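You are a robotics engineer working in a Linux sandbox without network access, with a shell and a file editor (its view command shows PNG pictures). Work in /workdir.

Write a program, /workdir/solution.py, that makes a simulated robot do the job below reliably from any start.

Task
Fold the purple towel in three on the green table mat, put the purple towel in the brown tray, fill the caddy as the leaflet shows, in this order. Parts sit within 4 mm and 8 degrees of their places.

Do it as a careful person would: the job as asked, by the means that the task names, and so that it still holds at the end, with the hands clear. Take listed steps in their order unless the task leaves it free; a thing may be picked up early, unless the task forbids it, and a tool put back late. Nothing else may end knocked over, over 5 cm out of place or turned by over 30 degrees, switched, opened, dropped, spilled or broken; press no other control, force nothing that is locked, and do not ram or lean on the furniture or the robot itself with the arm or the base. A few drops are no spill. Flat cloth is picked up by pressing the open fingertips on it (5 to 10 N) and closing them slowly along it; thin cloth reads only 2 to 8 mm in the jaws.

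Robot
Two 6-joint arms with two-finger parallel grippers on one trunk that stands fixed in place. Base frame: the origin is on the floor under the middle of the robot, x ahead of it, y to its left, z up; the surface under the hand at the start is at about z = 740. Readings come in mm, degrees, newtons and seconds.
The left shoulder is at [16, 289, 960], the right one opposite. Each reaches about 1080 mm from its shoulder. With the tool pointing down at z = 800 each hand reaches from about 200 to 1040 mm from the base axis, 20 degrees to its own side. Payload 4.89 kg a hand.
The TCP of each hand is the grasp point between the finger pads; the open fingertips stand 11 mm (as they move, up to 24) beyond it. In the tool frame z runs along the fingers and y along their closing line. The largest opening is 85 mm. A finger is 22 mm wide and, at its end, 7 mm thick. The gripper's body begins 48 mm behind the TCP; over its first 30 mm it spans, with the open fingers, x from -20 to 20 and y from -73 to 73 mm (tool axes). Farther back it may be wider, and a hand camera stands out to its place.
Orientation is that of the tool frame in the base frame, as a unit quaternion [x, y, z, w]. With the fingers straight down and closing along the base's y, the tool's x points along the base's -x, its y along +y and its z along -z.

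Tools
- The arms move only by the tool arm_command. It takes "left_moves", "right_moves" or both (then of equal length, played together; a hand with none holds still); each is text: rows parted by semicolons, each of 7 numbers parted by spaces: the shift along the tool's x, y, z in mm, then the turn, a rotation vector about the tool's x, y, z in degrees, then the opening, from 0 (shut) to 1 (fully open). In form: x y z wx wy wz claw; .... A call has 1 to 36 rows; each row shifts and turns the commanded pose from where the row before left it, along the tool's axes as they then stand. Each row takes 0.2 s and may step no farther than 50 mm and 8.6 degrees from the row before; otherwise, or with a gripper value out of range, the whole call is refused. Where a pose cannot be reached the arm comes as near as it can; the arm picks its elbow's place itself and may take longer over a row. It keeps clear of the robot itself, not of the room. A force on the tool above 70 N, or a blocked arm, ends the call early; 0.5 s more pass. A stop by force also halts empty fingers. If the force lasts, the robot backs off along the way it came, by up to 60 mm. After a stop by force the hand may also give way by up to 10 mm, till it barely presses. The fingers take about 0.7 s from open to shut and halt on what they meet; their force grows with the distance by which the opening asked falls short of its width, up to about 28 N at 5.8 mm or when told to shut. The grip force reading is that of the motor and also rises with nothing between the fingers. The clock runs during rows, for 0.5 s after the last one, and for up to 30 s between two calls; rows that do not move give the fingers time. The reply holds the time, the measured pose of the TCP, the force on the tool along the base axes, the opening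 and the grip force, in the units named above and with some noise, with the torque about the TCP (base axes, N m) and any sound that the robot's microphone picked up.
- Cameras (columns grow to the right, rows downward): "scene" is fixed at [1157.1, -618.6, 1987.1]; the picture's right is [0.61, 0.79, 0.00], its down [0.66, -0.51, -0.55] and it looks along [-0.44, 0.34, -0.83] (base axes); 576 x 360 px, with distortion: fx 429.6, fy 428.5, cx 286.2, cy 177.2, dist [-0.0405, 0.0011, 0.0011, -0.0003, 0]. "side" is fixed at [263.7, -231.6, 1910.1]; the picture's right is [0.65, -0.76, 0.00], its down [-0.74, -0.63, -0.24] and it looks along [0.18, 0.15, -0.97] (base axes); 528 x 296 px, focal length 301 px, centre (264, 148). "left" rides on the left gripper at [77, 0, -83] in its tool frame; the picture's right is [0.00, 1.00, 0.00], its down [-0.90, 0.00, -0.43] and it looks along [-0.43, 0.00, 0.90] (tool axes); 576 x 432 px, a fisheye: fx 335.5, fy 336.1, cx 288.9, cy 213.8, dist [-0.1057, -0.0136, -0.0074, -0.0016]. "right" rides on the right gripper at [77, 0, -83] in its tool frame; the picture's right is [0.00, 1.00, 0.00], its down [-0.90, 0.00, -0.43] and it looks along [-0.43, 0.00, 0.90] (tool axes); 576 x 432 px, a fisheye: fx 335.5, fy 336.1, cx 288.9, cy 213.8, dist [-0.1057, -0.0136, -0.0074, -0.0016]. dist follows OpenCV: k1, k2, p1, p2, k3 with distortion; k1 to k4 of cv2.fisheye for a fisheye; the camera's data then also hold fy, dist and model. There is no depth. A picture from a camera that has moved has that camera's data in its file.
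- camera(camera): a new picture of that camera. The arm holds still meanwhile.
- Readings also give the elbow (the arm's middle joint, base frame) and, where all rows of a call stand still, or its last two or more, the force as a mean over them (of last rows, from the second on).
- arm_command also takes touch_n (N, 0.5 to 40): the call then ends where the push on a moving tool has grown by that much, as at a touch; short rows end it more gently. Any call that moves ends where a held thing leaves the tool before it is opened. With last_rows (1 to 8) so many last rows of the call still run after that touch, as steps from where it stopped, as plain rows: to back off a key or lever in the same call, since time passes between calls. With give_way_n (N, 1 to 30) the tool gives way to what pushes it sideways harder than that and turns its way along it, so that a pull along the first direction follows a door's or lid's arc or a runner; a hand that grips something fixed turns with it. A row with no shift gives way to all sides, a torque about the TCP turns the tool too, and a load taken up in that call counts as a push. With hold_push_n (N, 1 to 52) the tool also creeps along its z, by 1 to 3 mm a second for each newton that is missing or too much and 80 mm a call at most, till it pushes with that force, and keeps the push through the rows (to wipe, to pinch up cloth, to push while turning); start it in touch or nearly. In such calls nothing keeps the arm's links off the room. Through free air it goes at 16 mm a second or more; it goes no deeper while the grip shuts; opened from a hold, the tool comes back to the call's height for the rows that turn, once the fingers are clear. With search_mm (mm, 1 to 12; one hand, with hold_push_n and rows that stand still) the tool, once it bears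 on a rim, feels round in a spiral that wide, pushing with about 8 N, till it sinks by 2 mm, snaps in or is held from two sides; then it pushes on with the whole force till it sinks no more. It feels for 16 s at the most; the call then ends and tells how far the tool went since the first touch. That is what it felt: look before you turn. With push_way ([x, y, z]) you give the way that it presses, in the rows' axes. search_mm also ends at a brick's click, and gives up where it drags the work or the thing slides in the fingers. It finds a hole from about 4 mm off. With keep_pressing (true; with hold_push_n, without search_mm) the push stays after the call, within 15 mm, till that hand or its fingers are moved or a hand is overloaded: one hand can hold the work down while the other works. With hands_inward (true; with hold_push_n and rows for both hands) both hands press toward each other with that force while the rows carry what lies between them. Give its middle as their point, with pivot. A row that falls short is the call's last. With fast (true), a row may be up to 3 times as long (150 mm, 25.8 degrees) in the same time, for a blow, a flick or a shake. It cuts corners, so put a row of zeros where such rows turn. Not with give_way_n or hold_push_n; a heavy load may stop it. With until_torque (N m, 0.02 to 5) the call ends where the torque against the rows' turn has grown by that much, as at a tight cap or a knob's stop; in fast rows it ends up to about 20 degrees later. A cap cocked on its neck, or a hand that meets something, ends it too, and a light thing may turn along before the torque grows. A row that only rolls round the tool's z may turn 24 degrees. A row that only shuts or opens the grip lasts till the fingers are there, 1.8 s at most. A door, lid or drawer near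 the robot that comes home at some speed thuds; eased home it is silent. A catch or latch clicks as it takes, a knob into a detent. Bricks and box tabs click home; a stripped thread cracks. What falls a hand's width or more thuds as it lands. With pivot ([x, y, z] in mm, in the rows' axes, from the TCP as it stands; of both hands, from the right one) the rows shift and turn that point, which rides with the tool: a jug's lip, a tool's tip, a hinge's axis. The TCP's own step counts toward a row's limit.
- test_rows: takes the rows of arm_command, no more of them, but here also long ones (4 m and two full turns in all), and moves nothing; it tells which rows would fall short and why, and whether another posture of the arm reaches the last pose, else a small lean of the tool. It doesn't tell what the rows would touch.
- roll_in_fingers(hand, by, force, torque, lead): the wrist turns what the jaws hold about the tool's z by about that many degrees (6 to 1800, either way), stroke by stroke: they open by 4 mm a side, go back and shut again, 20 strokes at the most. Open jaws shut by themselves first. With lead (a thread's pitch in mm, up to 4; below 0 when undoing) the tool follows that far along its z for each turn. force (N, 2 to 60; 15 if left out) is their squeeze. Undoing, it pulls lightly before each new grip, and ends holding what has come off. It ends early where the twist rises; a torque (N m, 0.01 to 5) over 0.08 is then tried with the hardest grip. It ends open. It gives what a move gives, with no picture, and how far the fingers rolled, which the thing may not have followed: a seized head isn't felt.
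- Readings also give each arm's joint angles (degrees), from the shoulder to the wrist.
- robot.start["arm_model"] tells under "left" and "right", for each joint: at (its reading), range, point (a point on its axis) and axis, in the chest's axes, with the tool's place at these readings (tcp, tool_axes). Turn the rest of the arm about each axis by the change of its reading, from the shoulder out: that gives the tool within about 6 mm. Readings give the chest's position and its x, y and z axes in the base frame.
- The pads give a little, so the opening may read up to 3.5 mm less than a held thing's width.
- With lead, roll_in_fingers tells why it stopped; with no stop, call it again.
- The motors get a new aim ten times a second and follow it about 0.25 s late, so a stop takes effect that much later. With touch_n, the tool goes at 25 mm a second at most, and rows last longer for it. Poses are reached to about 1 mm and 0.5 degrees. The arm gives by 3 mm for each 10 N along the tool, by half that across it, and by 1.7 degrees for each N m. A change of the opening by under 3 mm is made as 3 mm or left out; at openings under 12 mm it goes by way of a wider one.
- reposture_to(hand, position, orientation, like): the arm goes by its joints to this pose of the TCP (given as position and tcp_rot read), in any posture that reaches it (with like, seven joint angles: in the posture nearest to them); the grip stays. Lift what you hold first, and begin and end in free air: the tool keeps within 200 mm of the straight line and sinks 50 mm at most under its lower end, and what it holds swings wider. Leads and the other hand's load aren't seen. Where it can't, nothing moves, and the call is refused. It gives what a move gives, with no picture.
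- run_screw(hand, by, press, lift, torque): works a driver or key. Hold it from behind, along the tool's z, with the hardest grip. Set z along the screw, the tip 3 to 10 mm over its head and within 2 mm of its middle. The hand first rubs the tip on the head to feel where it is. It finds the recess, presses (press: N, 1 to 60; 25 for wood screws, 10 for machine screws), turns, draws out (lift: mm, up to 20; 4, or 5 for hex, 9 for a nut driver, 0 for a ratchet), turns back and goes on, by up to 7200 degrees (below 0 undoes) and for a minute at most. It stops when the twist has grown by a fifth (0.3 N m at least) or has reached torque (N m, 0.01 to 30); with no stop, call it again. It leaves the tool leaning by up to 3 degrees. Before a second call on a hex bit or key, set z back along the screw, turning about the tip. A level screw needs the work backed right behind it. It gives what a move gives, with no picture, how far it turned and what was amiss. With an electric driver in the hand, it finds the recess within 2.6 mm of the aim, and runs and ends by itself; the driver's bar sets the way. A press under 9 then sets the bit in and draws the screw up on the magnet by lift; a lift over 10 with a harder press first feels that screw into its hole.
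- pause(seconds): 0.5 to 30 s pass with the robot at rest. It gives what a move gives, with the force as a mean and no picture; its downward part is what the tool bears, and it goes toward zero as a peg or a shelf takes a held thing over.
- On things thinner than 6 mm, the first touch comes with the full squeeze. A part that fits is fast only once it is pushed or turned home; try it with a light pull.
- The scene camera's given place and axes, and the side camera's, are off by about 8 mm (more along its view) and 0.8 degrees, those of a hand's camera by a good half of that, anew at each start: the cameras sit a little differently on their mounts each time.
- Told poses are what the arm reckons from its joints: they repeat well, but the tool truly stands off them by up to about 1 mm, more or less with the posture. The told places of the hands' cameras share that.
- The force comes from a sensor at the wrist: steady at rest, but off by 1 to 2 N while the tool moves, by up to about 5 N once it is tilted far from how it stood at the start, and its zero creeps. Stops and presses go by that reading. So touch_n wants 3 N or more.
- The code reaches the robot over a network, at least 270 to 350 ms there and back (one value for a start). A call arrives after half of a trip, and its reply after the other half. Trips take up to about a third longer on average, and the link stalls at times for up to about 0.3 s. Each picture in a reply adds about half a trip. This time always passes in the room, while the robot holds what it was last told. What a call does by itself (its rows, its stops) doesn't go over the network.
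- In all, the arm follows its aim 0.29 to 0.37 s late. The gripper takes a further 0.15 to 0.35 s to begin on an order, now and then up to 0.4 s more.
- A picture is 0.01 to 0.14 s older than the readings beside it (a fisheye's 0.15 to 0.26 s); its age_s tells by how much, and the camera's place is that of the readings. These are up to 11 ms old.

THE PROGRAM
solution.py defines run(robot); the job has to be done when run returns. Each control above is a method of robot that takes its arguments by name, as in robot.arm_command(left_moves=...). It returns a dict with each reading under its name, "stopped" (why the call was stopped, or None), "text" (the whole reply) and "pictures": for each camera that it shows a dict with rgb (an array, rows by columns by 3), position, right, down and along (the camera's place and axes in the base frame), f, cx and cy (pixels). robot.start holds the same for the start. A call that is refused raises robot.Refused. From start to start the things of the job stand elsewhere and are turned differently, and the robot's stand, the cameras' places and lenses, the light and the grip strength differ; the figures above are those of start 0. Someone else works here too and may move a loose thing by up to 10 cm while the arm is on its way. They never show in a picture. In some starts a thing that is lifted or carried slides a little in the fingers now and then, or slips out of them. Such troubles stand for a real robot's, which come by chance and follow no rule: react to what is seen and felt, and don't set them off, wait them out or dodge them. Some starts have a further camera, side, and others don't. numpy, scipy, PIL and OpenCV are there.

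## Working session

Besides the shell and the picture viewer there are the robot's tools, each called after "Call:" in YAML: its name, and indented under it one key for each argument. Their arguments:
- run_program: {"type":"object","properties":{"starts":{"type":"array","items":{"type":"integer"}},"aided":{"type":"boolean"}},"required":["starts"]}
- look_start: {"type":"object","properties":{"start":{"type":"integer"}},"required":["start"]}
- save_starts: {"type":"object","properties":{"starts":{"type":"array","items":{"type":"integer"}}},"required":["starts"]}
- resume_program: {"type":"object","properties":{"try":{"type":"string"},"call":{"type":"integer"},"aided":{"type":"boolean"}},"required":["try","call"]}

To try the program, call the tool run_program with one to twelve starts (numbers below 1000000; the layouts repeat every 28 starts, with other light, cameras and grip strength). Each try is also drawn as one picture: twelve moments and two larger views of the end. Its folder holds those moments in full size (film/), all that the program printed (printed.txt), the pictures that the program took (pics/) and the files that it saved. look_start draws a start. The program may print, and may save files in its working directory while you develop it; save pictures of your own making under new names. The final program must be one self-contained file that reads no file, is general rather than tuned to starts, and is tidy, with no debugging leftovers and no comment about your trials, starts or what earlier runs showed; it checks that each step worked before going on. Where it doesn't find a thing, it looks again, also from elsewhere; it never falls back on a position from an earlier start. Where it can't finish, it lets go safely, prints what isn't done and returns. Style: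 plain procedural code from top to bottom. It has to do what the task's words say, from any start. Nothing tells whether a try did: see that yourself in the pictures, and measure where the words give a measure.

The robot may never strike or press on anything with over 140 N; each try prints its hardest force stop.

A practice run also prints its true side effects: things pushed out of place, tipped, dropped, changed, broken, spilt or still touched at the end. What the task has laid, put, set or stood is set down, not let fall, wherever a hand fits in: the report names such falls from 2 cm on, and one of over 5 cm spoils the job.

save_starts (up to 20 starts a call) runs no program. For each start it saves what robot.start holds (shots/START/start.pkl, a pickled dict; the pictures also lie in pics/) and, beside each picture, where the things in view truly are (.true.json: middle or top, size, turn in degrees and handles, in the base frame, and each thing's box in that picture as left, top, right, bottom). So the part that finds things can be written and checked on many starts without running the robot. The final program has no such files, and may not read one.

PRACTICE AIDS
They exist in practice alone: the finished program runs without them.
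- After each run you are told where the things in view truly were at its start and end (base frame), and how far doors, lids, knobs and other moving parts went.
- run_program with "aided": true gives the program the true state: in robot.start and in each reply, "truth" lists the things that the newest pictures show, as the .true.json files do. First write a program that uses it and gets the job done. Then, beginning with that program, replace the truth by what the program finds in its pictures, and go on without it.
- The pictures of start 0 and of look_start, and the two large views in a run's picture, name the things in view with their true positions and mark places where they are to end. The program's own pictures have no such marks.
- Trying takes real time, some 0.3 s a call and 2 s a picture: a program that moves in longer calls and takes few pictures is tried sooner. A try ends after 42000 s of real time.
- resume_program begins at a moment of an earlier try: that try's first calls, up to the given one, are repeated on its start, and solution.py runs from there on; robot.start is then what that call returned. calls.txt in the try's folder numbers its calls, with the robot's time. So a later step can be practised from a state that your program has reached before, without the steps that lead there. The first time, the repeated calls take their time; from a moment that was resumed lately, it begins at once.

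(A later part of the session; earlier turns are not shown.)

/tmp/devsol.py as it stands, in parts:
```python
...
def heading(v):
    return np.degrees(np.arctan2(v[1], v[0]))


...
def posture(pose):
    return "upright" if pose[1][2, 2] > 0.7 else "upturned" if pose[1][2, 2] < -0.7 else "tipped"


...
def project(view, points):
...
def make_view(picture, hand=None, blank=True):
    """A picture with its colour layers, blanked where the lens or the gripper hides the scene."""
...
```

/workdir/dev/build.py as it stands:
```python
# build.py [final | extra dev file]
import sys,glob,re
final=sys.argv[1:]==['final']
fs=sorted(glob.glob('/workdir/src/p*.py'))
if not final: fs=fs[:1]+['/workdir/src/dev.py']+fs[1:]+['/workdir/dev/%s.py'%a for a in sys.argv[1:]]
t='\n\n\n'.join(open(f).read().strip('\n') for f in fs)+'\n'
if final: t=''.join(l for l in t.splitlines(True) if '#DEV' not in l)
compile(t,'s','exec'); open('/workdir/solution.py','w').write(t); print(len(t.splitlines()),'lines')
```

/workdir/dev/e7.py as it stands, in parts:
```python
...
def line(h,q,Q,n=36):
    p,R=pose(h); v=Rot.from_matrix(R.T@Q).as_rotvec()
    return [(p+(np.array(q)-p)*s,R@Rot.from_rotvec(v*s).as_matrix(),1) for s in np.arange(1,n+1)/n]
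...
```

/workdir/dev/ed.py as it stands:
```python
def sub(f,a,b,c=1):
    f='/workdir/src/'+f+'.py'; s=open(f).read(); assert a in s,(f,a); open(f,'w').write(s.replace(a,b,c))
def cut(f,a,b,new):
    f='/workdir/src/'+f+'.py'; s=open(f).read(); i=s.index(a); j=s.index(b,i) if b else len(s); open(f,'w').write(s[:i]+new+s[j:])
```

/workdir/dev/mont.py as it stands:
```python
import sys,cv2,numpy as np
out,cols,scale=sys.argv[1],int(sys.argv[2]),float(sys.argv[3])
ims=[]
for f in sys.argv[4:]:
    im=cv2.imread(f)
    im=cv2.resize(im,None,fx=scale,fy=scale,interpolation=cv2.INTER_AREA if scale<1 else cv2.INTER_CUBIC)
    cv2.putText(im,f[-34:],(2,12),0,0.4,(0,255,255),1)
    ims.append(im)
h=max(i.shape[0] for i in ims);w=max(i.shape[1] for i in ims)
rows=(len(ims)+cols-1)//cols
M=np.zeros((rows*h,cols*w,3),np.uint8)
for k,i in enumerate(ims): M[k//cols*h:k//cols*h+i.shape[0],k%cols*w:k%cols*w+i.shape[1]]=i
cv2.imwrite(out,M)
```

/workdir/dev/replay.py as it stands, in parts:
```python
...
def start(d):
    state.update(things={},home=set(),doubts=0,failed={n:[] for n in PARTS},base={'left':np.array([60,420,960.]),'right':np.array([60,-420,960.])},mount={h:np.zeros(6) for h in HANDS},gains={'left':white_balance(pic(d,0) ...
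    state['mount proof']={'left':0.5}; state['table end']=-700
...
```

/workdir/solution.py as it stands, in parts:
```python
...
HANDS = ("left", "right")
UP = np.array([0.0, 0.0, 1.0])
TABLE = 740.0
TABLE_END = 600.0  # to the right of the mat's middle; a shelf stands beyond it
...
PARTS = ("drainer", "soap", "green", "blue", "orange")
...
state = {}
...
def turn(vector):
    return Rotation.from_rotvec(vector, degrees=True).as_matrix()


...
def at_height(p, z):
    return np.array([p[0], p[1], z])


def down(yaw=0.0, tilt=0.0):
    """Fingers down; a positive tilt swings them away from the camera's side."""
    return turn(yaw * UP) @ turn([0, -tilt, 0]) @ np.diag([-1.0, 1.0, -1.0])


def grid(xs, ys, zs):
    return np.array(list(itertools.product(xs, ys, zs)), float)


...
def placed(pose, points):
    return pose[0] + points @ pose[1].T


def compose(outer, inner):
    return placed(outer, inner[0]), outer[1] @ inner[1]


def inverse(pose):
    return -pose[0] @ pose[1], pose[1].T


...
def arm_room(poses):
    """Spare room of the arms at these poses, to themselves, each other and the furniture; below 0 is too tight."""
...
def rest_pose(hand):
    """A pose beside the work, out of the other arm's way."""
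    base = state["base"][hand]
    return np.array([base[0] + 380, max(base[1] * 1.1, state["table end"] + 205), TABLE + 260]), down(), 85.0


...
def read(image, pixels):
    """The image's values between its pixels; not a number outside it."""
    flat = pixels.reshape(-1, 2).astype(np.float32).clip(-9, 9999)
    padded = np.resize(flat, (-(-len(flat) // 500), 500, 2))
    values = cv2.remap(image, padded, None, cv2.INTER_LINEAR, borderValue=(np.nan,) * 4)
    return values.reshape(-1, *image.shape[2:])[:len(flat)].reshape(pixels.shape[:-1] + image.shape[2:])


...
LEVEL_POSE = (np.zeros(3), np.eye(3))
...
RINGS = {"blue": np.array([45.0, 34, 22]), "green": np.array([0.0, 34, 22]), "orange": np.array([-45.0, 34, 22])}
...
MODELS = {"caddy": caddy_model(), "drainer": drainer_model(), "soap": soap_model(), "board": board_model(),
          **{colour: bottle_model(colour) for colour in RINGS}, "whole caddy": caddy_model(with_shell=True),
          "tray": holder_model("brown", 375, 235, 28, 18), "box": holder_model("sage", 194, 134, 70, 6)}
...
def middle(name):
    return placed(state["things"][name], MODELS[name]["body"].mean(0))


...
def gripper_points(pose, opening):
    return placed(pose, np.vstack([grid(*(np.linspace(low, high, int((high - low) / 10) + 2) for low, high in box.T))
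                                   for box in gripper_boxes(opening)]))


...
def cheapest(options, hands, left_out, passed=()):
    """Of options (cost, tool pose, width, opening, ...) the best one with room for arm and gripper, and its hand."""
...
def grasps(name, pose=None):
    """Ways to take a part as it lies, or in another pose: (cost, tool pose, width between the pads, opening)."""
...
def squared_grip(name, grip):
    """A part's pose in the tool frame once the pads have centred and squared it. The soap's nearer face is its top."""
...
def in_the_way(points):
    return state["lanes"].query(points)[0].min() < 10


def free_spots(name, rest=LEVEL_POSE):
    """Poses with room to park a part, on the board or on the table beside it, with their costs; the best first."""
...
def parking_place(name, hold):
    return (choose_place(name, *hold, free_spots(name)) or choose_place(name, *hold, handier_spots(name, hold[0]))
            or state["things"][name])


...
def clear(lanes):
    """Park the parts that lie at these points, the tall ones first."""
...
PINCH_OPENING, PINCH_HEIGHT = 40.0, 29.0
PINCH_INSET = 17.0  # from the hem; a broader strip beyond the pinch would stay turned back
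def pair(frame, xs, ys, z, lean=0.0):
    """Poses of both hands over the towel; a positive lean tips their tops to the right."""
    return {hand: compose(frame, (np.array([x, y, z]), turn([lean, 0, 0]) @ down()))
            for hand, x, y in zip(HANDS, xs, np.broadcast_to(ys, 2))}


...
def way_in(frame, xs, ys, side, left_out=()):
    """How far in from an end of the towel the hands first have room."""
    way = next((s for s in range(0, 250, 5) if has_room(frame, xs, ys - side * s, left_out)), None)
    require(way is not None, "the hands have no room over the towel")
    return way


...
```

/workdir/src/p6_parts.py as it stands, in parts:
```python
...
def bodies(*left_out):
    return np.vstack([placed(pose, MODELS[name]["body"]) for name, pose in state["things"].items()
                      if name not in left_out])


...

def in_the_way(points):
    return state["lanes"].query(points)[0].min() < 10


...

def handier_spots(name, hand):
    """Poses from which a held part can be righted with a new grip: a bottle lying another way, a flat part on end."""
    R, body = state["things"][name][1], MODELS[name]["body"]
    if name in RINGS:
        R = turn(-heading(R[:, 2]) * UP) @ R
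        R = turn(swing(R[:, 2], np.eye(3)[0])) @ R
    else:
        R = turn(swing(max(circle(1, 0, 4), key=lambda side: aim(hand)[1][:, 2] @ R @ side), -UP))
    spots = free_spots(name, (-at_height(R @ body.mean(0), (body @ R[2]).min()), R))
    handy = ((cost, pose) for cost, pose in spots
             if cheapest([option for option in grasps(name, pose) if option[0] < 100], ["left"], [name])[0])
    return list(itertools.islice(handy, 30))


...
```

```bash
cd /workdir && cat src/p4_models.py; cat dev/lay.py; ls shots/10 shots/10/pics; head -c 1500 shots/10/pics/*scene.true.json
```

```text
# ---------------------------------------------------------------- what the things look like
# A model has its origin under its middle. Its pieces are convex outlines, each with the layer that is higher
# inside than outside. A pattern is a resting pose with probes: a layer, the contrast expected between two
# sets of points, and those sets. A thing that looks different when tipped or upturned has other pieces for that.

LEVEL_POSE = (np.zeros(3), np.eye(3))


def rounded(length, breadth, radius, z):
    arc = circle(radius, z, 16) @ turn(11.25 * UP)
    return arc + np.sign(arc) * (length / 2 - radius, breadth / 2 - radius, 0)


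def faces(length, breadth, *heights):
    return grid(*(np.linspace(-size / 2, size / 2, int(size / 6) + 2) for size in (length, breadth)), heights)


def side_probes(layer, contrast, length, breadth, z, inset, outset):
    shares, offsets, probes = np.linspace(-0.38, 0.38, 7), (-inset, outset), []
    for sign in (1, -1):
        probes += [(layer, contrast, *(grid([sign * (length / 2 + d)], shares * breadth, [z]) for d in offsets)),
                   (layer, contrast, *(grid(shares * length, [sign * (breadth / 2 + d)], [z]) for d in offsets))]
    return probes


def make_model(body, pieces, patterns, yaws, proof, round_body=False):
    solid = ConvexHull(np.vstack([piece[0] for piece in pieces])).equations if round_body else np.eye(1, 4, 3)
    return {"body": body, "pieces": pieces, "patterns": patterns, "yaws": yaws, "solid": solid, "proof": proof}


def bottle_model(colour):
    def tube(*rims):
        return np.vstack([circle(*rim) for rim in rims])

    pieces = [(tube((11.6, 0), (13, 1), (13, 25.5)), TINTS[colour], 0.16),
              (tube((13, 44), (13, 54), (9, 59.5)), TINTS[colour], 0.16), (tube((9, 59.5), (9, 71.5)), "level", 0)]
    standing = [(colour, 0.5, circle(10, z, 8), circle(22, z, 8)) for z in (14, 54)]
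    standing.append((colour, 0.4, circle(12, 54, 8), circle(3, 71, 4)))
    lying = [(colour, 0.6, grid(band, [-6, 6], [15]), grid(beside, aside, [15])) for band, beside, aside in
             (([-30, -18], [-30, -18], [-19, 19]), ([16], [16], [-19, 19]), ([-18, 16], [0], [-6, 6]),
              ([16], [32], [0]), ([-30], [-44], [0]))]
    body = tube(*[(13, z, 12) for z in range(0, 57, 7)], (9, 64, 12), (9, 72, 12))
    return make_model(body, pieces, [(LEVEL_POSE, standing), ((np.array([-36, 0, 13.0]), turn([0, 90, 0])), lying)],
                      range(0, 360, 15), 0.55, round_body=True)


def caddy_model(with_shell=False):
    rings = [(RINGS[colour], TINTS[colour]) for colour in RINGS]
    pieces = [(circle(19) + ring, tint, 0.12) for ring, tint in rings]
    pieces.append((grid([-43, 43], [-53, 3], [13]), "level", 0))
    probes = [(tint, 0.16, ring + 17 * arc, ring + np.vstack([11 * arc, 22.5 * arc]))
              for ring, tint in rings for arc in np.split(circle(1, 0, 12), 3)]
    body = np.vstack([faces(140, 116, 13), faces(140, 48, 22) + (0, 34, 0)])
    shell = np.vstack([grid([-70, 70], [-58, 58], [0, 13]), grid([-70, 70], [10, 58], [22])])
    return make_model(body, pieces + [(shell, "level", 0)] * with_shell, [(LEVEL_POSE, probes)], range(0, 360, 4), 0.5)


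def drainer_model():
    gaps = np.arange(-2, 3) * 14.4

    def slots(reach, z):
        return [(grid([x - 2.2, x + 2.2], [-reach, reach], [z]), "level", -0.25) for x in gaps]

    def stripes(ys, z):
        return [("level", 0.45, grid([x + side * 7.2], ys, [z]), grid([x], ys, [z])) for x in gaps for side in (1, -1)]

    rails = [("level", 0.45, grid(gaps, [side * 21], [16]), grid(gaps, [side * 11], [8])) for side in (1, -1)]
    patterns = [(LEVEL_POSE, stripes([-21, -8, 8, 21], 16)),
                ((16 * UP, turn([180, 0, 0])), stripes([-10, 0, 10], 8) + 2 * rails)]
    model = make_model(faces(82, 52, 0, 16), slots(26, 16) + [(grid([-41, 41], [-26, 26], [16]), "level", 0)],
                       patterns, range(0, 180, 6), 0.6)
    model["upturned"] = slots(16, 8) + [(grid([-41, 41], [side * 16, side * 26], [0]), "level", 0) for side in (1, -1)]
    model["tipped"] = [(grid([-41, 41], [-26, 26], [0, 16]), "level", 0)]
    return model


def soap_model():
    shell = np.vstack([rounded(56 - 2 * inset, 36 - 2 * inset, 5 - inset, z)
                       for inset, rise in ((4.5, 0), (1.5, 1.5), (0, 5)) for z in (rise, 19 - rise)])
    patterns = [(LEVEL_POSE, side_probes("pink", 0.6, 56, 36, 13, 4, 6)),
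                ((np.array([0, 9.5, 18]), turn([90, 0, 0])), side_probes("pink", 0.6, 56, 19, 20, 4, 10))]
    return make_model(faces(56, 36, 0, 19), [(shell, "pink", 0.3)], patterns, range(0, 180, 10), 0.55)


def holder_model(colour, length, breadth, height, margin):
    shell = np.vstack([rounded(length, breadth, 16, height), rounded(length - 8, breadth - 8, 16, 0)])
    probes = side_probes(colour, 0.6, length, breadth, height / 2, 8, height / 2)
    return make_model(faces(length + margin, breadth + margin, height), [(shell, colour, 0.3)], [(LEVEL_POSE, probes)],
                      range(0, 180, 3), 0.4)


def board_model():
    probes = side_probes("yellowish", -0.16, 299, 169, 8, 6, 4)
    return make_model(faces(310, 180, 8), [(rounded(299, 169, 1, 8), "yellowish", -0.1)], [(LEVEL_POSE, probes)],
                      range(0, 180, 2), 0.4)


RECESS, SOCKET_DEPTH = np.array([0.0, -25.0, 8.5]), 13.0
RINGS = {"blue": np.array([45.0, 34, 22]), "green": np.array([0.0, 34, 22]), "orange": np.array([-45.0, 34, 22])}
TINTS = {"blue": "bluish", "green": "greenish", "orange": "yellowish"}
MODELS = {"caddy": caddy_model(), "drainer": drainer_model(), "soap": soap_model(), "board": board_model(),
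          **{colour: bottle_model(colour) for colour in RINGS}, "whole caddy": caddy_model(with_shell=True),
          "tray": holder_model("brown", 375, 235, 28, 18), "box": holder_model("sage", 194, 134, 70, 6)}


# ---------------------------------------------------------------- finding things in pictures

def match(views, probes, yaws, centre, reach):
    """The few places and yaws within reach of a centre where the probes fit the views best."""
    cell = 2.0
    radius = max(np.linalg.norm(points[:, :2], axis=1).max() for probe in probes for points in probe[2:])
    margin = int(radius / cell) + 2
    xs, ys = (np.arange(-int(r / cell) - margin, int(r / cell) + margin + 1) * cell for r in reach)
    plane = centre + np.dstack([*np.meshgrid(xs, ys, indexing="ij"), np.zeros((len(xs), len(ys)))])
    nx, ny = len(xs) - 2 * margin, len(ys) - 2 * margin
    scores = np.zeros((len(yaws), nx, ny), np.float32)
    for view in views:
        wanted = {(probe[0], points[0, 2]) for probe in probes for points in probe[2:]}
        maps = {(layer, z): sample(view, layer, plane + z * UP) for layer, z in wanted}
        for score, yaw in zip(scores, yaws):
            R, product = turn(yaw * UP), 1
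            for layer, contrast, *sets in probes:
                high, low = (sum(maps[layer, points[0, 2]][i:i + nx, j:j + ny]
                                 for i, j, _ in (points @ R.T / cell + margin).round().astype(int)) / len(points)
                             for points in sets)
                product = product * cv2.patchNaNs((high - low) / contrast, 0.16).clip(0.08, 1.3)
            fitness = product ** (1 / len(probes))
            score += 0.3 * fitness + 0.7 * cv2.dilate(fitness, np.ones((3, 3)))
    best, places = scores.max(0), []
    for _ in range(4):
        i, j = np.unravel_index(best.argmax(), best.shape)
        if best[i, j] > max(0.2 * len(views), 0.6 * scores.max()):
            pose = plane[i + margin, j + margin], turn(yaws[scores[:, i, j].argmax()] * UP)
            places.append((pose, best[i, j] / scores.max()))
        best[max(i - 4, 0):i + 5, max(j - 4, 0):j + 5] = 0
    return places


def shows_pink(views, pose):
    """Whether a soap at this pose shows its own colour in some view, and not just glare."""
    patches = (view["pink"][silhouette(view, placed(pose, MODELS["soap"]["body"]))] for view in views)
    return any((patch > 0.7).sum() > 0.1 * len(patch) for patch in patches)


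def detect(views, name, centre, reach, guess=None):
    """The pose of a thing that lies within reach of a centre, or None. Where it is guessed, less proof will do."""
    model, loose = MODELS[name], name in PARTS + ("caddy",)
    tilt = 1 if name == "soap" else 6  # the soap's rounded outline tells little of its tilt
    freedom = np.diag([6, 6, 5, tilt, tilt, 8] if loose else [9, 9, 0.1, 0.1, 0.1, 3])
    starts = [(compose(place, rest), score) for rest, probes in model["patterns"]
              for place, score in match(views, probes, model["yaws"], at_height(centre, TABLE + 6 * loose), reach)]
    best, most = None, 0
    state["last"] = []  #DEV
    for start, score in starts + [(guess, 0.95)] * bool(guess):
        pose, share = fit(views, model, start, freedom, (14, 7, 4, 2, 1.2)[loose:])
        state["last"].append((pose, share, score))  #DEV
        guessed = bool(guess) and np.linalg.norm(pose[0] - guess[0]) < 10
        proven = share > model["proof"] - 0.1 * (guessed and (score == 1 or name == "drainer"))
        if proven and share + 0.3 * score > most and (name != "soap" or guessed or shows_pink(views, pose)):
            sunk = max(0, TABLE - placed(pose, model["body"])[:, 2].min())
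            best, most = (pose[0] + sunk * UP, pose[1]), share + 0.3 * score
    log("   detect", name, [(round(float(f[1]), 2), round(float(f[2]), 2)) for f in state["last"]]); log_found(name, best)  #DEV
    return best


def calibrate(hand, picture):
    """Correct the told place of a hand's camera by where it sees its own open fingertips."""
    view, (p, R), half = make_view(picture, hand, blank=False), measured(hand), width(hand) / 2
    profile = [(11, -2), (11, 9.4), (10, 10.4), (-10, 10.4), (-11, 9.4), (-11, -15)]
    pads = [np.array([(x, side * y, z) for x, z in profile for y in (half, half + 6.5)]) for side in (1, -1)]
    model = {"pieces": [(pad, "level", -0.4) for pad in pads], "solid": np.array([[-0.5, 0, 0.86, 6.6]])}
    points, outward = map(np.vstack, zip(*(outline(view, (p, R), pad, model["solid"]) for pad in pads)))
    axes = camera_pose(view)[1]
    shifts = grid(range(-12, 13), range(-12, 13), range(-20, 21, 2)) @ axes.T
    pixels = project(view, placed((p, R), points) + shifts[:, None])
    contrast = read(view["level"], pixels + 3 * outward) - read(view["level"], pixels - 3 * outward)
    shift = shifts[contrast.clip(-0.5, 0.8).mean(1).argmax()]
    (seen, _), share = fit([view], model, (p + shift, R), np.eye(6, 3) * 3, (1.5, 0.8, 0.5))
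    if share > state["mount proof"][hand]:
        state["mount proof"][hand] = share
        state["mount"][hand] = state["mount"][hand] + np.r_[(p - seen) @ axes, 0, 0, 0]
    log("calibrate", hand, share, state["mount"][hand])  #DEV
# usage: lay.py run:view:layer[:name] ...   -> pics/a.jpg
import sys; sys.path.insert(0,'/workdir/dev')
from bench import *
from vl import tile
import re
ims=[]
for a in sys.argv[1:]:
    r,k,layer,*n=a.split(':'); s=int(r.split('start')[1])
    v,d=getview('/workdir/runs/%s/v%03d.pkl'%(r,int(k)),s,'none')
    for im in (v['rgb'],np.dstack([v[layer]*255]*3)):
        im=np.nan_to_num(im)
        if n:
            c=S.project(v,np.array(d['truth'][NAMES[n[0]]]['centre'])).astype(int); print(a,v['rgb'][c[1]-2:c[1]+3,c[0]-2:c[0]+3].mean((0,1)),S.state['gains'])
            im=np.pad(im,((90,90),(120,120),(0,0)))[c[1]:c[1]+180,c[0]:c[0]+240]
        ims.append(cv2.resize(im,(384,288)))
tile(ims,4,'/workdir/pics/a.jpg')
shots/10:
pics
start.pkl

shots/10/pics:
000_left.json
000_left.png
000_left.true.json
000_right.json
000_right.png
000_right.true.json
000_scene.json
000_scene.png
000_scene.true.json
000_side.json
000_side.png
000_side.true.json
{"time_s": 0.0, "things": [{"name": "purple towel", "centre": [555.0, -159.0, 743.0], "corners": [[407.0, 59.0, 743.0], [399.0, -383.0, 744.0], [697.0, -386.0, 743.0], [705.0, 56.0, 745.0]], "top_z": 745.0, "own_corners": [[399.0, -383.0, 744.0], [697.0, -386.0, 743.0], [705.0, 56.0, 745.0], [407.0, 59.0, 743.0]], "lies_open": 1.0, "box": [206, 151, 369, 252]}, {"name": "green table mat", "top": [555.0, -160.0, 740.0], "size": [560.0, 380.0], "yaw": -90.0}, {"name": "tray", "top": [579.0, -542.0, 745.0], "size": [223.0, 363.0], "yaw": -84.0}, {"name": "white soap caddy", "centre": [674.0, 206.0, 759.0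], "size": [140.0, 116.0, 22.0], "yaw": -159.0, "tilt": 0, "foot_top_z": [748.0, 770.0], "box": [380, 230, 434, 277]}, {"name": "slatted drainer", "centre": [386.0, 88.0, 753.0], "size": [82.0, 52.0, 16.0], "yaw": -77.0, "tilt": 11, "foot_top_z": [740.0, 765.0], "box": [366, 168, 390, 181]}, {"name": "pink soap", "centre": [534.0, 27.0, 755.0], "size": [56.0, 36.0, 19.0], "yaw": 73.0, "tilt": 0, "foot_top_z": [745.0, 764.0], "box": [342, 195, 363, 212]}, {"name": "small orange bottle", "centre": [461.0, 115.0, 761.0], "size": [26.0, 26.0, 72.0], "yaw": 4.0, "tilt": 90, "foot_top_z": [742.0, 779.0], "box": [373, 186, 397, 197]}, {"name": "small green bottle", "centre": [543.0, 100.0, 784.0], "size": [26.0, 26.0, 72.0], "yaw": -172.0, "tilt": 0, "foot_top_z": [748.0, 820.0], "box": [371, 194, 382, 215]}, {"name": "small blue bottle", "centre": [455.0, 315.0, 753.0], "size": [26.0, 
```

```bash
cd /workdir && cat > dev/park.py <<'EOF'
# plan-only: parking room in every layout. usage: park.py solution [starts]
import sys,time,json,glob,pickle,importlib.util,numpy as np
spec=importlib.util.spec_from_file_location('S',sys.argv[1]); S=importlib.util.module_from_spec(spec); spec.loader.exec_module(S)
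globals().update({k:v for k,v in vars(S).items() if not k.startswith('__')}); S.log=lambda *a:None
NAMES = dict(caddy='white soap caddy', drainer='slatted drainer', soap='pink soap', orange='small orange bottle', green='small green bottle', blue='small blue bottle', board='caddy board', tray='brown tray', box='green linen box')
MID = dict(caddy=11, drainer=8, soap=9.5, orange=36, green=36, blue=36, board=4, tray=14, box=35)
def truth(s):
    T={}
    for f in glob.glob('/workdir/shots/%d/pics/*.true.json'%s):
        for t in json.load(open(f))['things']: T[t['name']]=t
    return T
def load(s):
    T=truth(s); st=pickle.load(open('/workdir/shots/%d/start.pkl'%s,'rb'))
    chest,axes=np.array(st['chest position']),np.array(st['chest axes'])
    state.clear(); state.update(reply=st,things={},home=set(),failed={n:[] for n in PARTS})
    state['base']={h:chest+np.array(st['arm_model'][h]['point'][0])@axes for h in HANDS}
    for n,N in NAMES.items():
        if N in T and n!='tray':
            t=T[N]; yaw=t['yaw']+90*(n in('board','box')); R=turn(yaw*UP)
            if n in RINGS and t['tilt']>45: R=R@turn([-90,0,0])
            elif t['tilt']>135: R=R@turn([180,0,0])
            elif t['tilt']>45: R=R@turn([90,0,0])
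            state['things'][n]=(np.array(t['centre'])-MID[n]*R[:,2],R)
    c=np.array(T['purple towel']['corners']); ctr=at_height(c.mean(0),TABLE)
    _,size,yaw=cv2.minAreaRect(c[:,:2].astype(np.float32)); frame=ctr,turn(((yaw+45)%90-45)*UP); depth,length=sorted(size)
    state['table end']=ctr[1]-TABLE_END; state['mat']=frame
    state['aim']={h:rest_pose(h) for h in HANDS}
    xs, end = np.array([-1, 1]) * (depth / 2 - 22), length / 2 - PINCH_INSET
    lacking = way_in(frame, xs, end, 1, PARTS); inward = lacking + 18 * (lacking > 0)
    spread = placed(frame, grid(np.arange(-depth / 2, depth / 2, 5), np.arange(-length / 2, length / 2, 5), [5]))
    hands = [gripper_points(pose, PINCH_OPENING) for pose in pair(frame, xs, end - inward, PINCH_HEIGHT).values()]
    state['lanes']=cKDTree(np.vstack([spread,*hands]))
    return T
def hold(name):
    hand,o=cheapest(grasps(name),HANDS,[name])
    if not hand: return None
    state['aim'][hand]=(*o[1],o[2])
    return hand,squared_grip(name,compose(inverse(o[1]),state['things'][name])),o[2]
if __name__=='__main__':
  for s in [int(a) for a in sys.argv[2:]] or range(28):
    T=load(s); out=[]; t0=time.time()
    for _ in range(6):
        names=[n for n in reversed(PARTS) if n in state['things'] and in_the_way(placed(state['things'][n],MODELS[n]['body']))]
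        if not names: break
        n=max(names,key=lambda n:middle(n)[2]); h=hold(n)
        if not h: out.append((n,'NO GRASP')); break
        k=len(free_spots(n))//12; t=parking_place(n,h)
        if t is state['things'][n]: out.append((n,k,'NO PLACE')); break
        state['things'][n]=t; out.append((n,k,placed(inverse(state['things']['board']),middle(n))[:2].round().astype(int).tolist()))
    print(s,out,'then drainer spots',len(free_spots('drainer'))//12 if 'drainer' in state['things'] else '-','%.0fs'%(time.time()-t0),flush=True)
EOF
python3 dev/park.py solution.py 14290 10; python3 dev/park.py solution.py
```

```text
14290 [('soap', 40, [-26, 26]), ('drainer', 0, 'NO PLACE')] then drainer spots 0 4s
10 [('soap', 40, [-26, 26]), ('drainer', 0, 'NO PLACE')] then drainer spots 0 3s
0 [('green', 40, [0, 52]), ('soap', 19, [-65, 156])] then drainer spots 6 6s
1 [('orange', 40, [-26, -13])] then drainer spots 12 1s
2 [('soap', 40, [-39, 0])] then drainer spots 11 0s
3 [('green', 40, [-39, -65]), ('soap', 40, [-117, -52])] then drainer spots 12 1s
4 [('orange', 40, [-104, -26]), ('soap', 9, [-117, 39])] then drainer spots 8 1s
5 [] then drainer spots 7 0s
6 [('green', 40, [-39, 13]), ('blue', 25, [-26, 65])] then drainer spots 5 0s
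7 [('orange', 40, [-26, -65]), ('green', 40, [-13, 13])] then drainer spots 15 1s
8 [('orange', 40, [-130, -26]), ('soap', 12, [-52, 156])] then drainer spots 0 1s
9 [('green', 40, [-52, -65]), ('soap', 39, [-52, 52])] then drainer spots 10 1s
10 [('soap', 40, [-26, 26]), ('drainer', 0, 'NO PLACE')] then drainer spots 0 3s
11 [('orange', 40, [-26, 0])] then drainer spots 11 0s
12 [('orange', 40, [-78, -65]), ('green', 40, [-65, 13])] then drainer spots 11 1s
13 [('orange', 40, [-78, -65]), ('green', 40, [26, 13])] then drainer spots 28 1s
14 [('orange', 40, [-39, 0]), ('green', 40, [-117, -13])] then drainer spots 5 1s
15 [] then drainer spots 5 0s
16 [('green', 40, [-26, -13])] then drainer spots 9 0s
17 [('green', 40, [13, -65]), ('soap', 12, [-104, 143])] then drainer spots 1 1s
18 [('soap', 5, [0, 52])] then drainer spots 0 0s
19 [('orange', 40, [26, -65])] then drainer spots 12 1s
20 [('orange', 40, [-39, 13])] then drainer spots 12 1s
21 [('orange', 40, [0, -65]), ('soap', 39, [39, 52])] then drainer spots 11 1s
22 [('orange', 40, [-78, -13]), ('soap', 14, [-26, 143])] then drainer spots 1 1s
23 [('green', 40, [-13, -65]), ('soap', 31, [-91, 143])] then drainer spots 1 1s
24 [('orange', 40, [-117, -65]), ('green', 40, [-26, 39])] then drainer spots 3 1s
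25 [('orange', 40, [13, 0])] then drainer spots 5 1s
26 [('orange', 40, [0, -65]), ('soap', 40, [-65, -13])] then drainer spots 21 1s
27 [('orange', 40, [39, 52])] then drainer spots 3 0s
```

```bash
cd /workdir && cp -r src /tmp/src_bak_101 && python3 - <<'EOF'
import sys; sys.path.insert(0,'dev')
from ed import sub
t=open('src/p6_parts.py').read()
a=t.index('def in_the_way(points):'); b=t.index('def handier_spots')
new='''def in_the_way(points, margin=10):
    return state["lanes"].query(points, distance_upper_bound=margin)[0].min() < margin


def inside_board(points):
    """How far each point lies within the board's edge; below 0 is beside the board."""
    return ((155, 90) - abs(placed(inverse(state["things"]["board"]), points))[..., :2]).min(-1)


def lies_free(points, neighbours):
    """Whether a body lies wholly on or beside the board, apart from its neighbours and out of the way."""
    inside = inside_board(points)
    flat = inside.min() > 2 or inside.max() < -8
    return flat and neighbours.query(points[:, :2])[0].min() > 14 and not in_the_way(points, 14)


def free_spots(name, rest=LEVEL_POSE):
    """Poses with room to park a part, on the board or on the table beside it, with their costs; the best first."""
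    board, body = state["things"]["board"], MODELS[name]["body"]
    neighbours = cKDTree(bodies(name, "board")[:, :2])
    radius = np.linalg.norm(placed(rest, body)[:, :2], axis=1).max()
    spots = []
    for p in placed(board, grid(range(-130, 131, 13), range(-156, 157, 13), [0])):
        inside, room = inside_board(p), neighbours.query(p[:2])[0] - radius
        snug = room < 14 or -8 - radius < inside < 6 + 0.7 * radius
        off_board = (inside < 0) * (12 if p[1] > board[0][1] else 60)
        cost = max(0, 45 - room) + 0.03 * np.linalg.norm(p - middle(name)) + off_board + 60 * snug
        spots.append((cost, p + 8 * UP * (inside > 0)))
    turns = [turn(yaw * UP) @ board[1] for yaw in range(0, 360, 30)]
    poses = ((cost, compose((p, R), rest)) for cost, p in sorted(spots, key=lambda spot: spot[0]) for R in turns)
    free = ((cost, pose) for cost, pose in poses if lies_free(placed(pose, body), neighbours))
    return list(itertools.islice(free, 480))


'''
open('src/p6_parts.py','w').write(t[:a]+new+t[b:])
EOF
cp solution.py /tmp/old.py; python3 dev/build.py final; cp solution.py /tmp/new.py; cp /tmp/old.py solution.py; python3 dev/park.py /tmp/new.py; nproc
```

```text
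1671 lines
0 [('green', 40, [0, 52]), ('soap', 36, [-52, 143])] then drainer spots 10 7s
1 [('orange', 40, [-26, -13])] then drainer spots 27 1s
2 [('soap', 40, [-39, 0])] then drainer spots 21 1s
3 [('green', 40, [-39, -65]), ('soap', 40, [-117, -52])] then drainer spots 26 2s
4 [('orange', 40, [-104, -26]), ('soap', 30, [-117, 39])] then drainer spots 21 4s
5 [] then drainer spots 17 1s
6 [('green', 40, [-39, 13]), ('blue', 25, [-26, 65])] then drainer spots 10 3s
7 [('orange', 40, [-26, -65]), ('green', 40, [-13, 13])] then drainer spots 28 2s
8 [('orange', 40, [-130, -26]), ('soap', 26, [-52, 156])] then drainer spots 1 3s
9 [('green', 40, [-52, -65]), ('soap', 40, [-52, 52])] then drainer spots 20 3s
10 [('soap', 40, [-26, 26]), ('drainer', 3, [-117, 26])] then drainer spots 3 3s
11 [('orange', 40, [-26, 0])] then drainer spots 23 1s
12 [('orange', 40, [-78, -65]), ('green', 40, [-65, 13])] then drainer spots 20 2s
13 [('orange', 40, [-78, -52]), ('green', 40, [26, 13])] then drainer spots 40 2s
14 [('orange', 40, [-39, 0]), ('green', 40, [-117, -13])] then drainer spots 18 2s
15 [] then drainer spots 21 1s
16 [('green', 40, [-26, -13])] then drainer spots 18 2s
17 [('green', 40, [13, -65]), ('soap', 29, [-104, 143])] then drainer spots 7 3s
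18 [('soap', 16, [0, 52])] then drainer spots 3 3s
19 [('orange', 40, [26, -65])] then drainer spots 25 1s
20 [('orange', 40, [-39, 13])] then drainer spots 26 1s
21 [('orange', 40, [0, -65]), ('soap', 40, [39, 52])] then drainer spots 22 2s
22 [('orange', 40, [-78, -13]), ('soap', 22, [-26, 143])] then drainer spots 4 3s
23 [('green', 40, [-13, -65]), ('soap', 40, [-91, 143])] then drainer spots 4 3s
24 [('orange', 40, [-117, -65]), ('green', 40, [-26, 39])] then drainer spots 9 2s
25 [('orange', 40, [13, 0])] then drainer spots 21 2s
26 [('orange', 40, [0, -65]), ('soap', 40, [-65, -13])] then drainer spots 40 1s
27 [('orange', 40, [39, 52])] then drainer spots 21 2s
2
```

```bash
cd /workdir && cat > dev/park2.py <<'EOF'
# plan-only: parking on shuffled layouts. usage: park2.py solution first count
import sys; sys.path.insert(0,'/workdir/dev')
from park import *
def shuffle(s,rng):
    load(s); T=state['things']; names=[n for n in PARTS if n in T]; places=[middle(n) for n in names]; old=dict(T)
    for _ in range(500):
        for n,p in zip(names,rng.permutation(places)):
            R=turn(rng.uniform(0,360)*UP)@old[n][1]; B=MODELS[n]['body']
            T[n]=(at_height(p+rng.normal(0,8,3)-R@B.mean(0),748-(B@R[2]).min()),R)
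        if all(cKDTree(bodies(n,'board')[:,:2]).query(placed(T[n],MODELS[n]['body'])[:,:2])[0].min()>18 for n in names) and ('drainer' not in T or in_the_way(placed(T['drainer'],MODELS['drainer']['body']))): return True
bad=[];n=0;t0=time.time();worst=0
for k in range(int(sys.argv[2]),int(sys.argv[2])+int(sys.argv[3])):
    if not shuffle(k%28,np.random.default_rng(k)): continue
    n+=1; out=[]
    for _ in range(6):
        names=[n for n in reversed(PARTS) if n in state['things'] and in_the_way(placed(state['things'][n],MODELS[n]['body']))]
        if not names: break
        m=max(names,key=lambda n:middle(n)[2]); h=hold(m)
        if not h: out.append((m,'NO GRASP')); print(k,k%28,out,flush=True); break
        t1=time.time(); t=parking_place(m,h); worst=max(worst,time.time()-t1)
        if t is state['things'][m]: out.append((m,len(free_spots(m)),'NO PLACE')); bad.append(k); print(k,k%28,out,flush=True); break
        tipped=posture(t)!='upright'
        state['things'][m]=t; out.append((m,placed(inverse(state['things']['board']),middle(m))[:2].round().astype(int).tolist(),*['tipped']*tipped))
        if tipped and m in('soap','drainer'): print('  note',k,k%28,out)
print('no place in',len(bad),'of',n,'%.0fs'%(time.time()-t0),'worst %.1fs'%worst)
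EOF
export OMP_NUM_THREADS=1 OPENBLAS_NUM_THREADS=1; python3 dev/park2.py /tmp/old.py 0 84 > /tmp/p_old.txt & python3 dev/park2.py /tmp/new.py 0 84 > /tmp/p_new.txt; wait; tail -1 /tmp/p_old.txt; cat /tmp/p_new.txt
```

```text
no place in 8 of 81 75s worst 7.9s
46 18 [('drainer', 8, 'NO PLACE')]
74 18 [('drainer', 24, 'NO PLACE')]
no place in 2 of 81 138s worst 9.2s
```

```bash
cd /workdir && python3 dev/mont.py /tmp/m.png 3 1 shots/18/pics/000_scene.png shots/8/pics/000_scene.png shots/10/pics/000_scene.png shots/22/pics/000_scene.png shots/0/pics/000_scene.png shots/13/pics/000_scene.png; python3 - <<'EOF'
import sys; sys.argv=['x','/tmp/new.py']; sys.path.insert(0,'dev')
from park import *
for s in range(28):
    T=load(s); b=state['things']['board']; print(s,b[0][:2].astype(int),int(heading(b[1][:,0])),'box',placed(inverse(b),middle('box'))[:2].astype(int) if 'box' in state['things'] else None,'caddy',placed(inverse(b),middle('caddy'))[:2].astype(int),'mat',state['mat'][0][:2].astype(int))
EOF
```

```text
0 [504 189] 1 box [159 178] caddy [ 96 -78] mat [ 502 -163]
1 [601  91] 1 box [162 176] caddy [103 -83] mat [ 602 -263]
2 [577 182] 0 box [173 190] caddy [128 -55] mat [ 602 -163]
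3 [490  85] 0 box [176 176] caddy [124 -59] mat [ 502 -263]
4 [434 234] 2 box [182 179] caddy [114 -47] mat [ 452 -113]
5 [419 143] 0 box [141 177] caddy [102  -1] mat [ 402 -213]
6 [638 141] -1 box [ 91 184] caddy [ 75 -26] mat [ 602 -213]
7 [540 185] 0 box [170 185] caddy [141  22] mat [ 552 -163]
8 [557 172] -1 box [127 203] caddy [112  -1] mat [ 553 -164]
9 [491  78] -4 box [155 203] caddy [140 -33] mat [ 502 -263]
10 [540 185] 0 box [153 191] caddy [137  10] mat [ 552 -163]
11 [540 185] 0 box [174 180] caddy [125 -10] mat [ 552 -163]
12 [540 235] 0 box [170 185] caddy [165 -20] mat [ 552 -113]
13 [475 139] 2 box [191 174] caddy [160   3] mat [ 502 -213]
14 [408 184] -2 box [145 191] caddy [102   1] mat [ 402 -163]
15 [390 185] 0 box [169 186] caddy [102   0] mat [ 401 -163]
16 [540 235] 0 box [ 94 189] caddy [117 -82] mat [ 552 -113]
17 [540 285] 0 box [171 181] caddy [137 -25] mat [551 -63]
18 [444 241] 1 box [169 176] caddy [ 84 -53] mat [ 452 -113]
19 [590 135] 0 box [147 178] caddy [169 -40] mat [ 602 -213]
20 [490 135] 0 box [179 179] caddy [ 105 -109] mat [ 502 -213]
21 [540 185] 0 box [170 185] caddy [151 -31] mat [ 552 -163]
22 [540 235] 0 box [166 185] caddy [102   0] mat [ 552 -113]
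23 [546 135] 1 box [167 182] caddy [122 -30] mat [ 554 -211]
24 [587 211] 0 box [ 91 191] caddy [ 77 -72] mat [ 552 -113]
25 [390 185] 0 box [165 179] caddy [138 -63] mat [ 402 -163]
26 [440  85] 0 box None caddy [127 -73] mat [ 452 -263]
27 [390 235] 0 box [157 189] caddy [106 -52] mat [ 402 -113]
```

View /tmp/m.png

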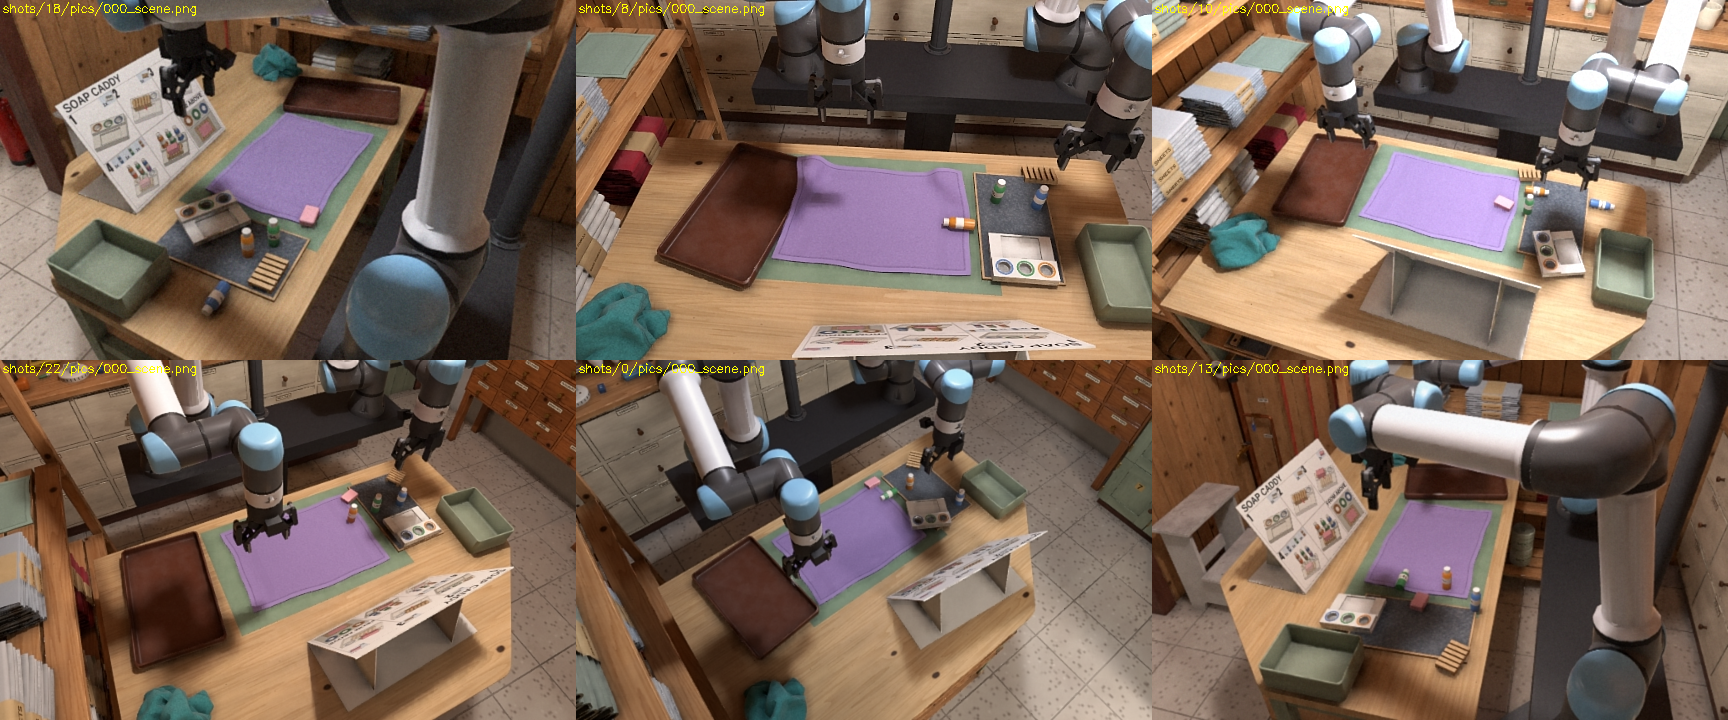

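```bash
cd /workdir && python3 - <<'EOF'
import sys; sys.argv=['x','/tmp/new.py']; sys.path.insert(0,'dev')
from park import *
ims=[]
for s in (18,8,10,22,13,24):
    load(s); b=state['things']['board']; state['gains']={}; state['mount']={}
    v=make_view(state['reply']['pictures']['scene'],None)
    xs,ys=np.arange(-260,260),np.arange(-200,320)
    P=placed((b[0],np.eye(3)),np.dstack([*np.meshgrid(xs,ys,indexing='ij'),np.zeros((520,520))]))
    px=project(v,P).astype(np.float32); im=cv2.remap(state['reply']['pictures']['scene']['rgb'][...,::-1].copy(),px[...,0],px[...,1],cv2.INTER_CUBIC)
    for y in (156,200,250): cv2.line(im,(y+200,0),(y+200,519),(255,255,0),1)
    for x in (-130,-200): cv2.line(im,(0,x+260),(519,x+260),(255,255,0),1)
    ims.append(im)
cv2.imwrite('/tmp/m.png',np.vstack([np.hstack(ims[:3]),np.hstack(ims[3:])]))
EOF
```

```text
(no output)
```

View /tmp/m.png

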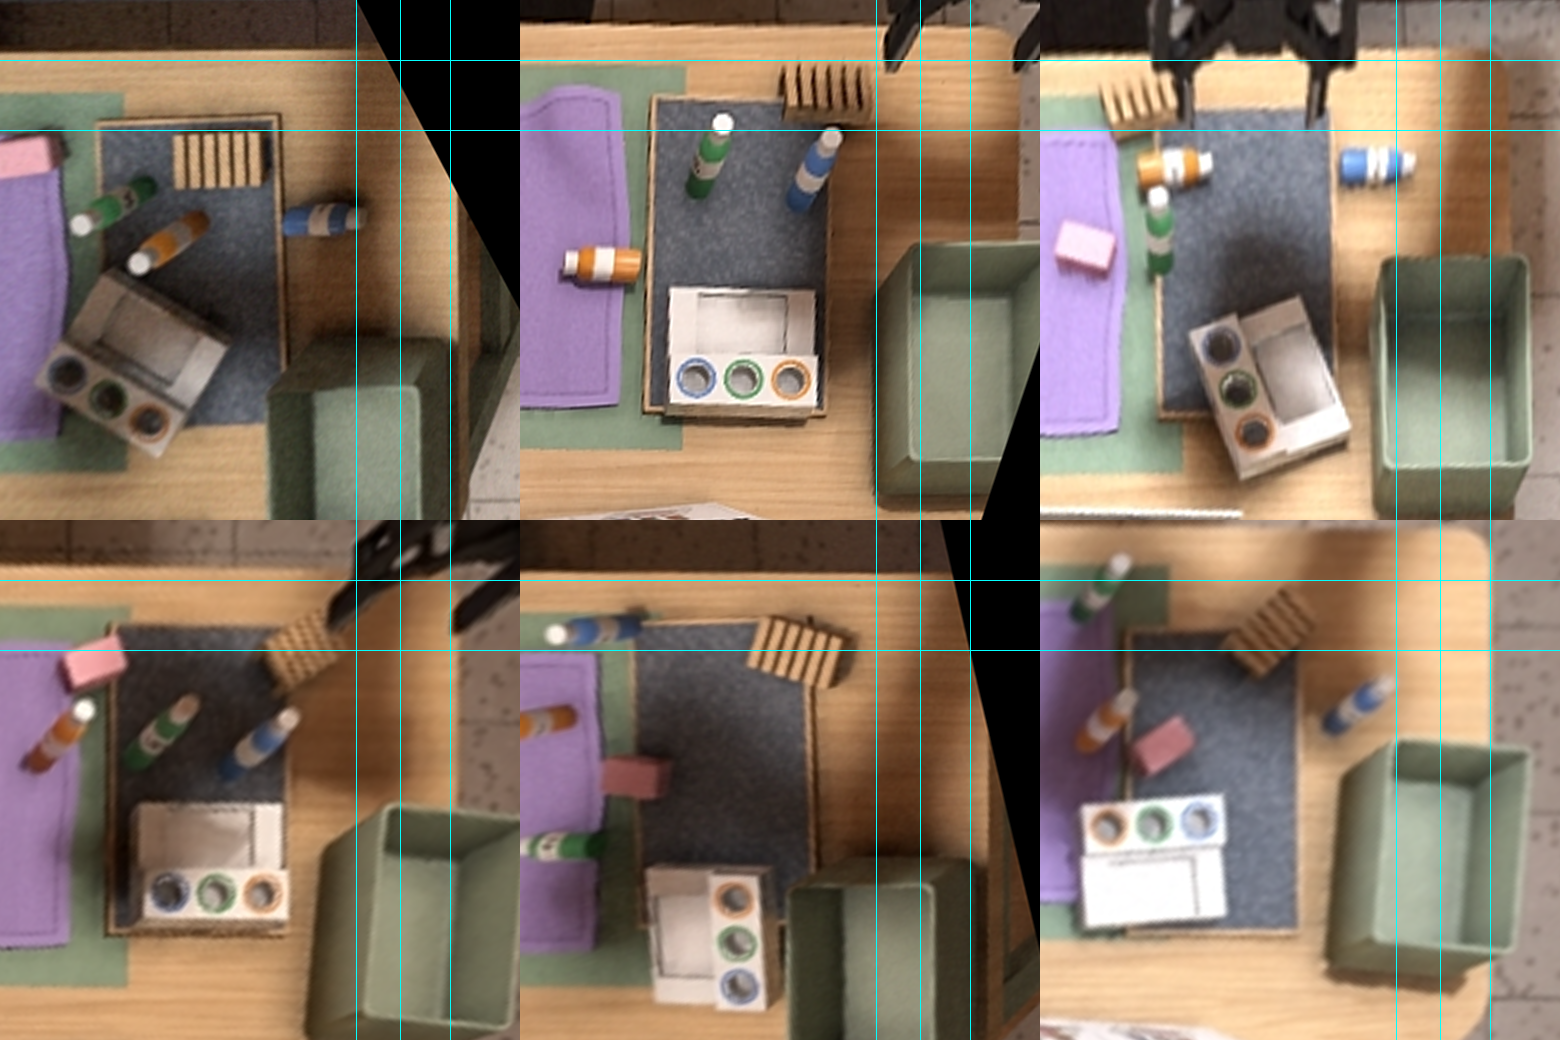

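```bash
cd /workdir && python3 - <<'EOF'
t=open('src/p6_parts.py').read()
a=t.index('    for p in placed(board, grid(range(-130'); b=t.index('    turns = [turn(yaw * UP) @ board[1]')
new='''    for spot in grid(range(-130, 131, 13), range(-156, 196, 13), [0]):
        inside = inside_board(placed(board, spot))
        p = placed(board, spot + 8 * UP * (inside > 0))
        room = neighbours.query(p[:2])[0] - radius
        if room + radius > 22 and abs(inside) > 10:
            reach = min(arm_room({"left": (p + 45 * UP, down(yaw))}) for yaw in (-90, 0))
            snug = room < 14 or reach < 10 or -8 - radius < inside < 6 + 0.7 * radius
            off_board = (inside < 0) * (12 if spot[1] > 0 else 60) + 4 * max(0, spot[1] - 156)
            spots.append((max(0, 45 - room) + 0.03 * np.linalg.norm(p - middle(name)) + off_board + 80 * snug, p))
'''
open('src/p6_parts.py','w').write(t[:a]+new+t[b:])
EOF
python3 dev/build.py final; cp solution.py /tmp/new.py; cp /tmp/old.py solution.py
export OMP_NUM_THREADS=1 OPENBLAS_NUM_THREADS=1; python3 dev/park.py /tmp/new.py > /tmp/p_a.txt & python3 dev/park2.py /tmp/new.py 0 196 > /tmp/p_new.txt; wait; cat /tmp/p_a.txt /tmp/p_new.txt
```

```text
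1674 lines
0 [('green', 40, [0, 52]), ('soap', 40, [-52, 143])] then drainer spots 14 9s
1 [('orange', 40, [-26, -13])] then drainer spots 40 2s
2 [('soap', 40, [-39, 0])] then drainer spots 40 2s
3 [('green', 40, [-39, -65]), ('soap', 40, [-117, -52])] then drainer spots 40 2s
4 [('orange', 40, [-104, -26]), ('soap', 40, [-117, 39])] then drainer spots 40 4s
5 [] then drainer spots 40 1s
6 [('green', 40, [-39, 13]), ('blue', 40, [-26, 65])] then drainer spots 27 2s
7 [('orange', 40, [-26, -65]), ('green', 40, [-13, 13])] then drainer spots 40 4s
8 [('orange', 40, [-130, -26]), ('soap', 40, [-52, 156])] then drainer spots 5 5s
9 [('green', 40, [-52, -65]), ('soap', 40, [-52, 52])] then drainer spots 40 4s
10 [('soap', 40, [-26, 26]), ('drainer', 9, [-117, 26])] then drainer spots 9 4s
11 [('orange', 40, [-26, 0])] then drainer spots 40 1s
12 [('orange', 40, [-78, -65]), ('green', 40, [-65, 13])] then drainer spots 40 4s
13 [('orange', 40, [-78, -52]), ('green', 40, [26, 13])] then drainer spots 40 2s
14 [('orange', 40, [-39, 0]), ('green', 40, [-117, -13])] then drainer spots 40 2s
15 [] then drainer spots 40 1s
16 [('green', 40, [-26, -13])] then drainer spots 36 2s
17 [('green', 40, [13, -65]), ('soap', 40, [-104, 143])] then drainer spots 7 5s
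18 [('soap', 30, [0, 52])] then drainer spots 10 2s
19 [('orange', 40, [26, -65])] then drainer spots 40 2s
20 [('orange', 40, [-39, 13])] then drainer spots 40 2s
21 [('orange', 40, [0, -65]), ('soap', 40, [39, 52])] then drainer spots 40 3s
22 [('orange', 40, [-78, -13]), ('soap', 40, [-26, 143])] then drainer spots 13 3s
23 [('green', 40, [-13, -65]), ('soap', 40, [-91, 143])] then drainer spots 10 3s
24 [('orange', 40, [-117, -65]), ('green', 40, [-26, 39])] then drainer spots 19 3s
25 [('orange', 40, [13, 0])] then drainer spots 40 2s
26 [('orange', 40, [0, -65]), ('soap', 40, [-65, -13])] then drainer spots 40 3s
27 [('orange', 40, [39, 52])] then drainer spots 40 1s
no place in 0 of 189 308s worst 4.9s
```

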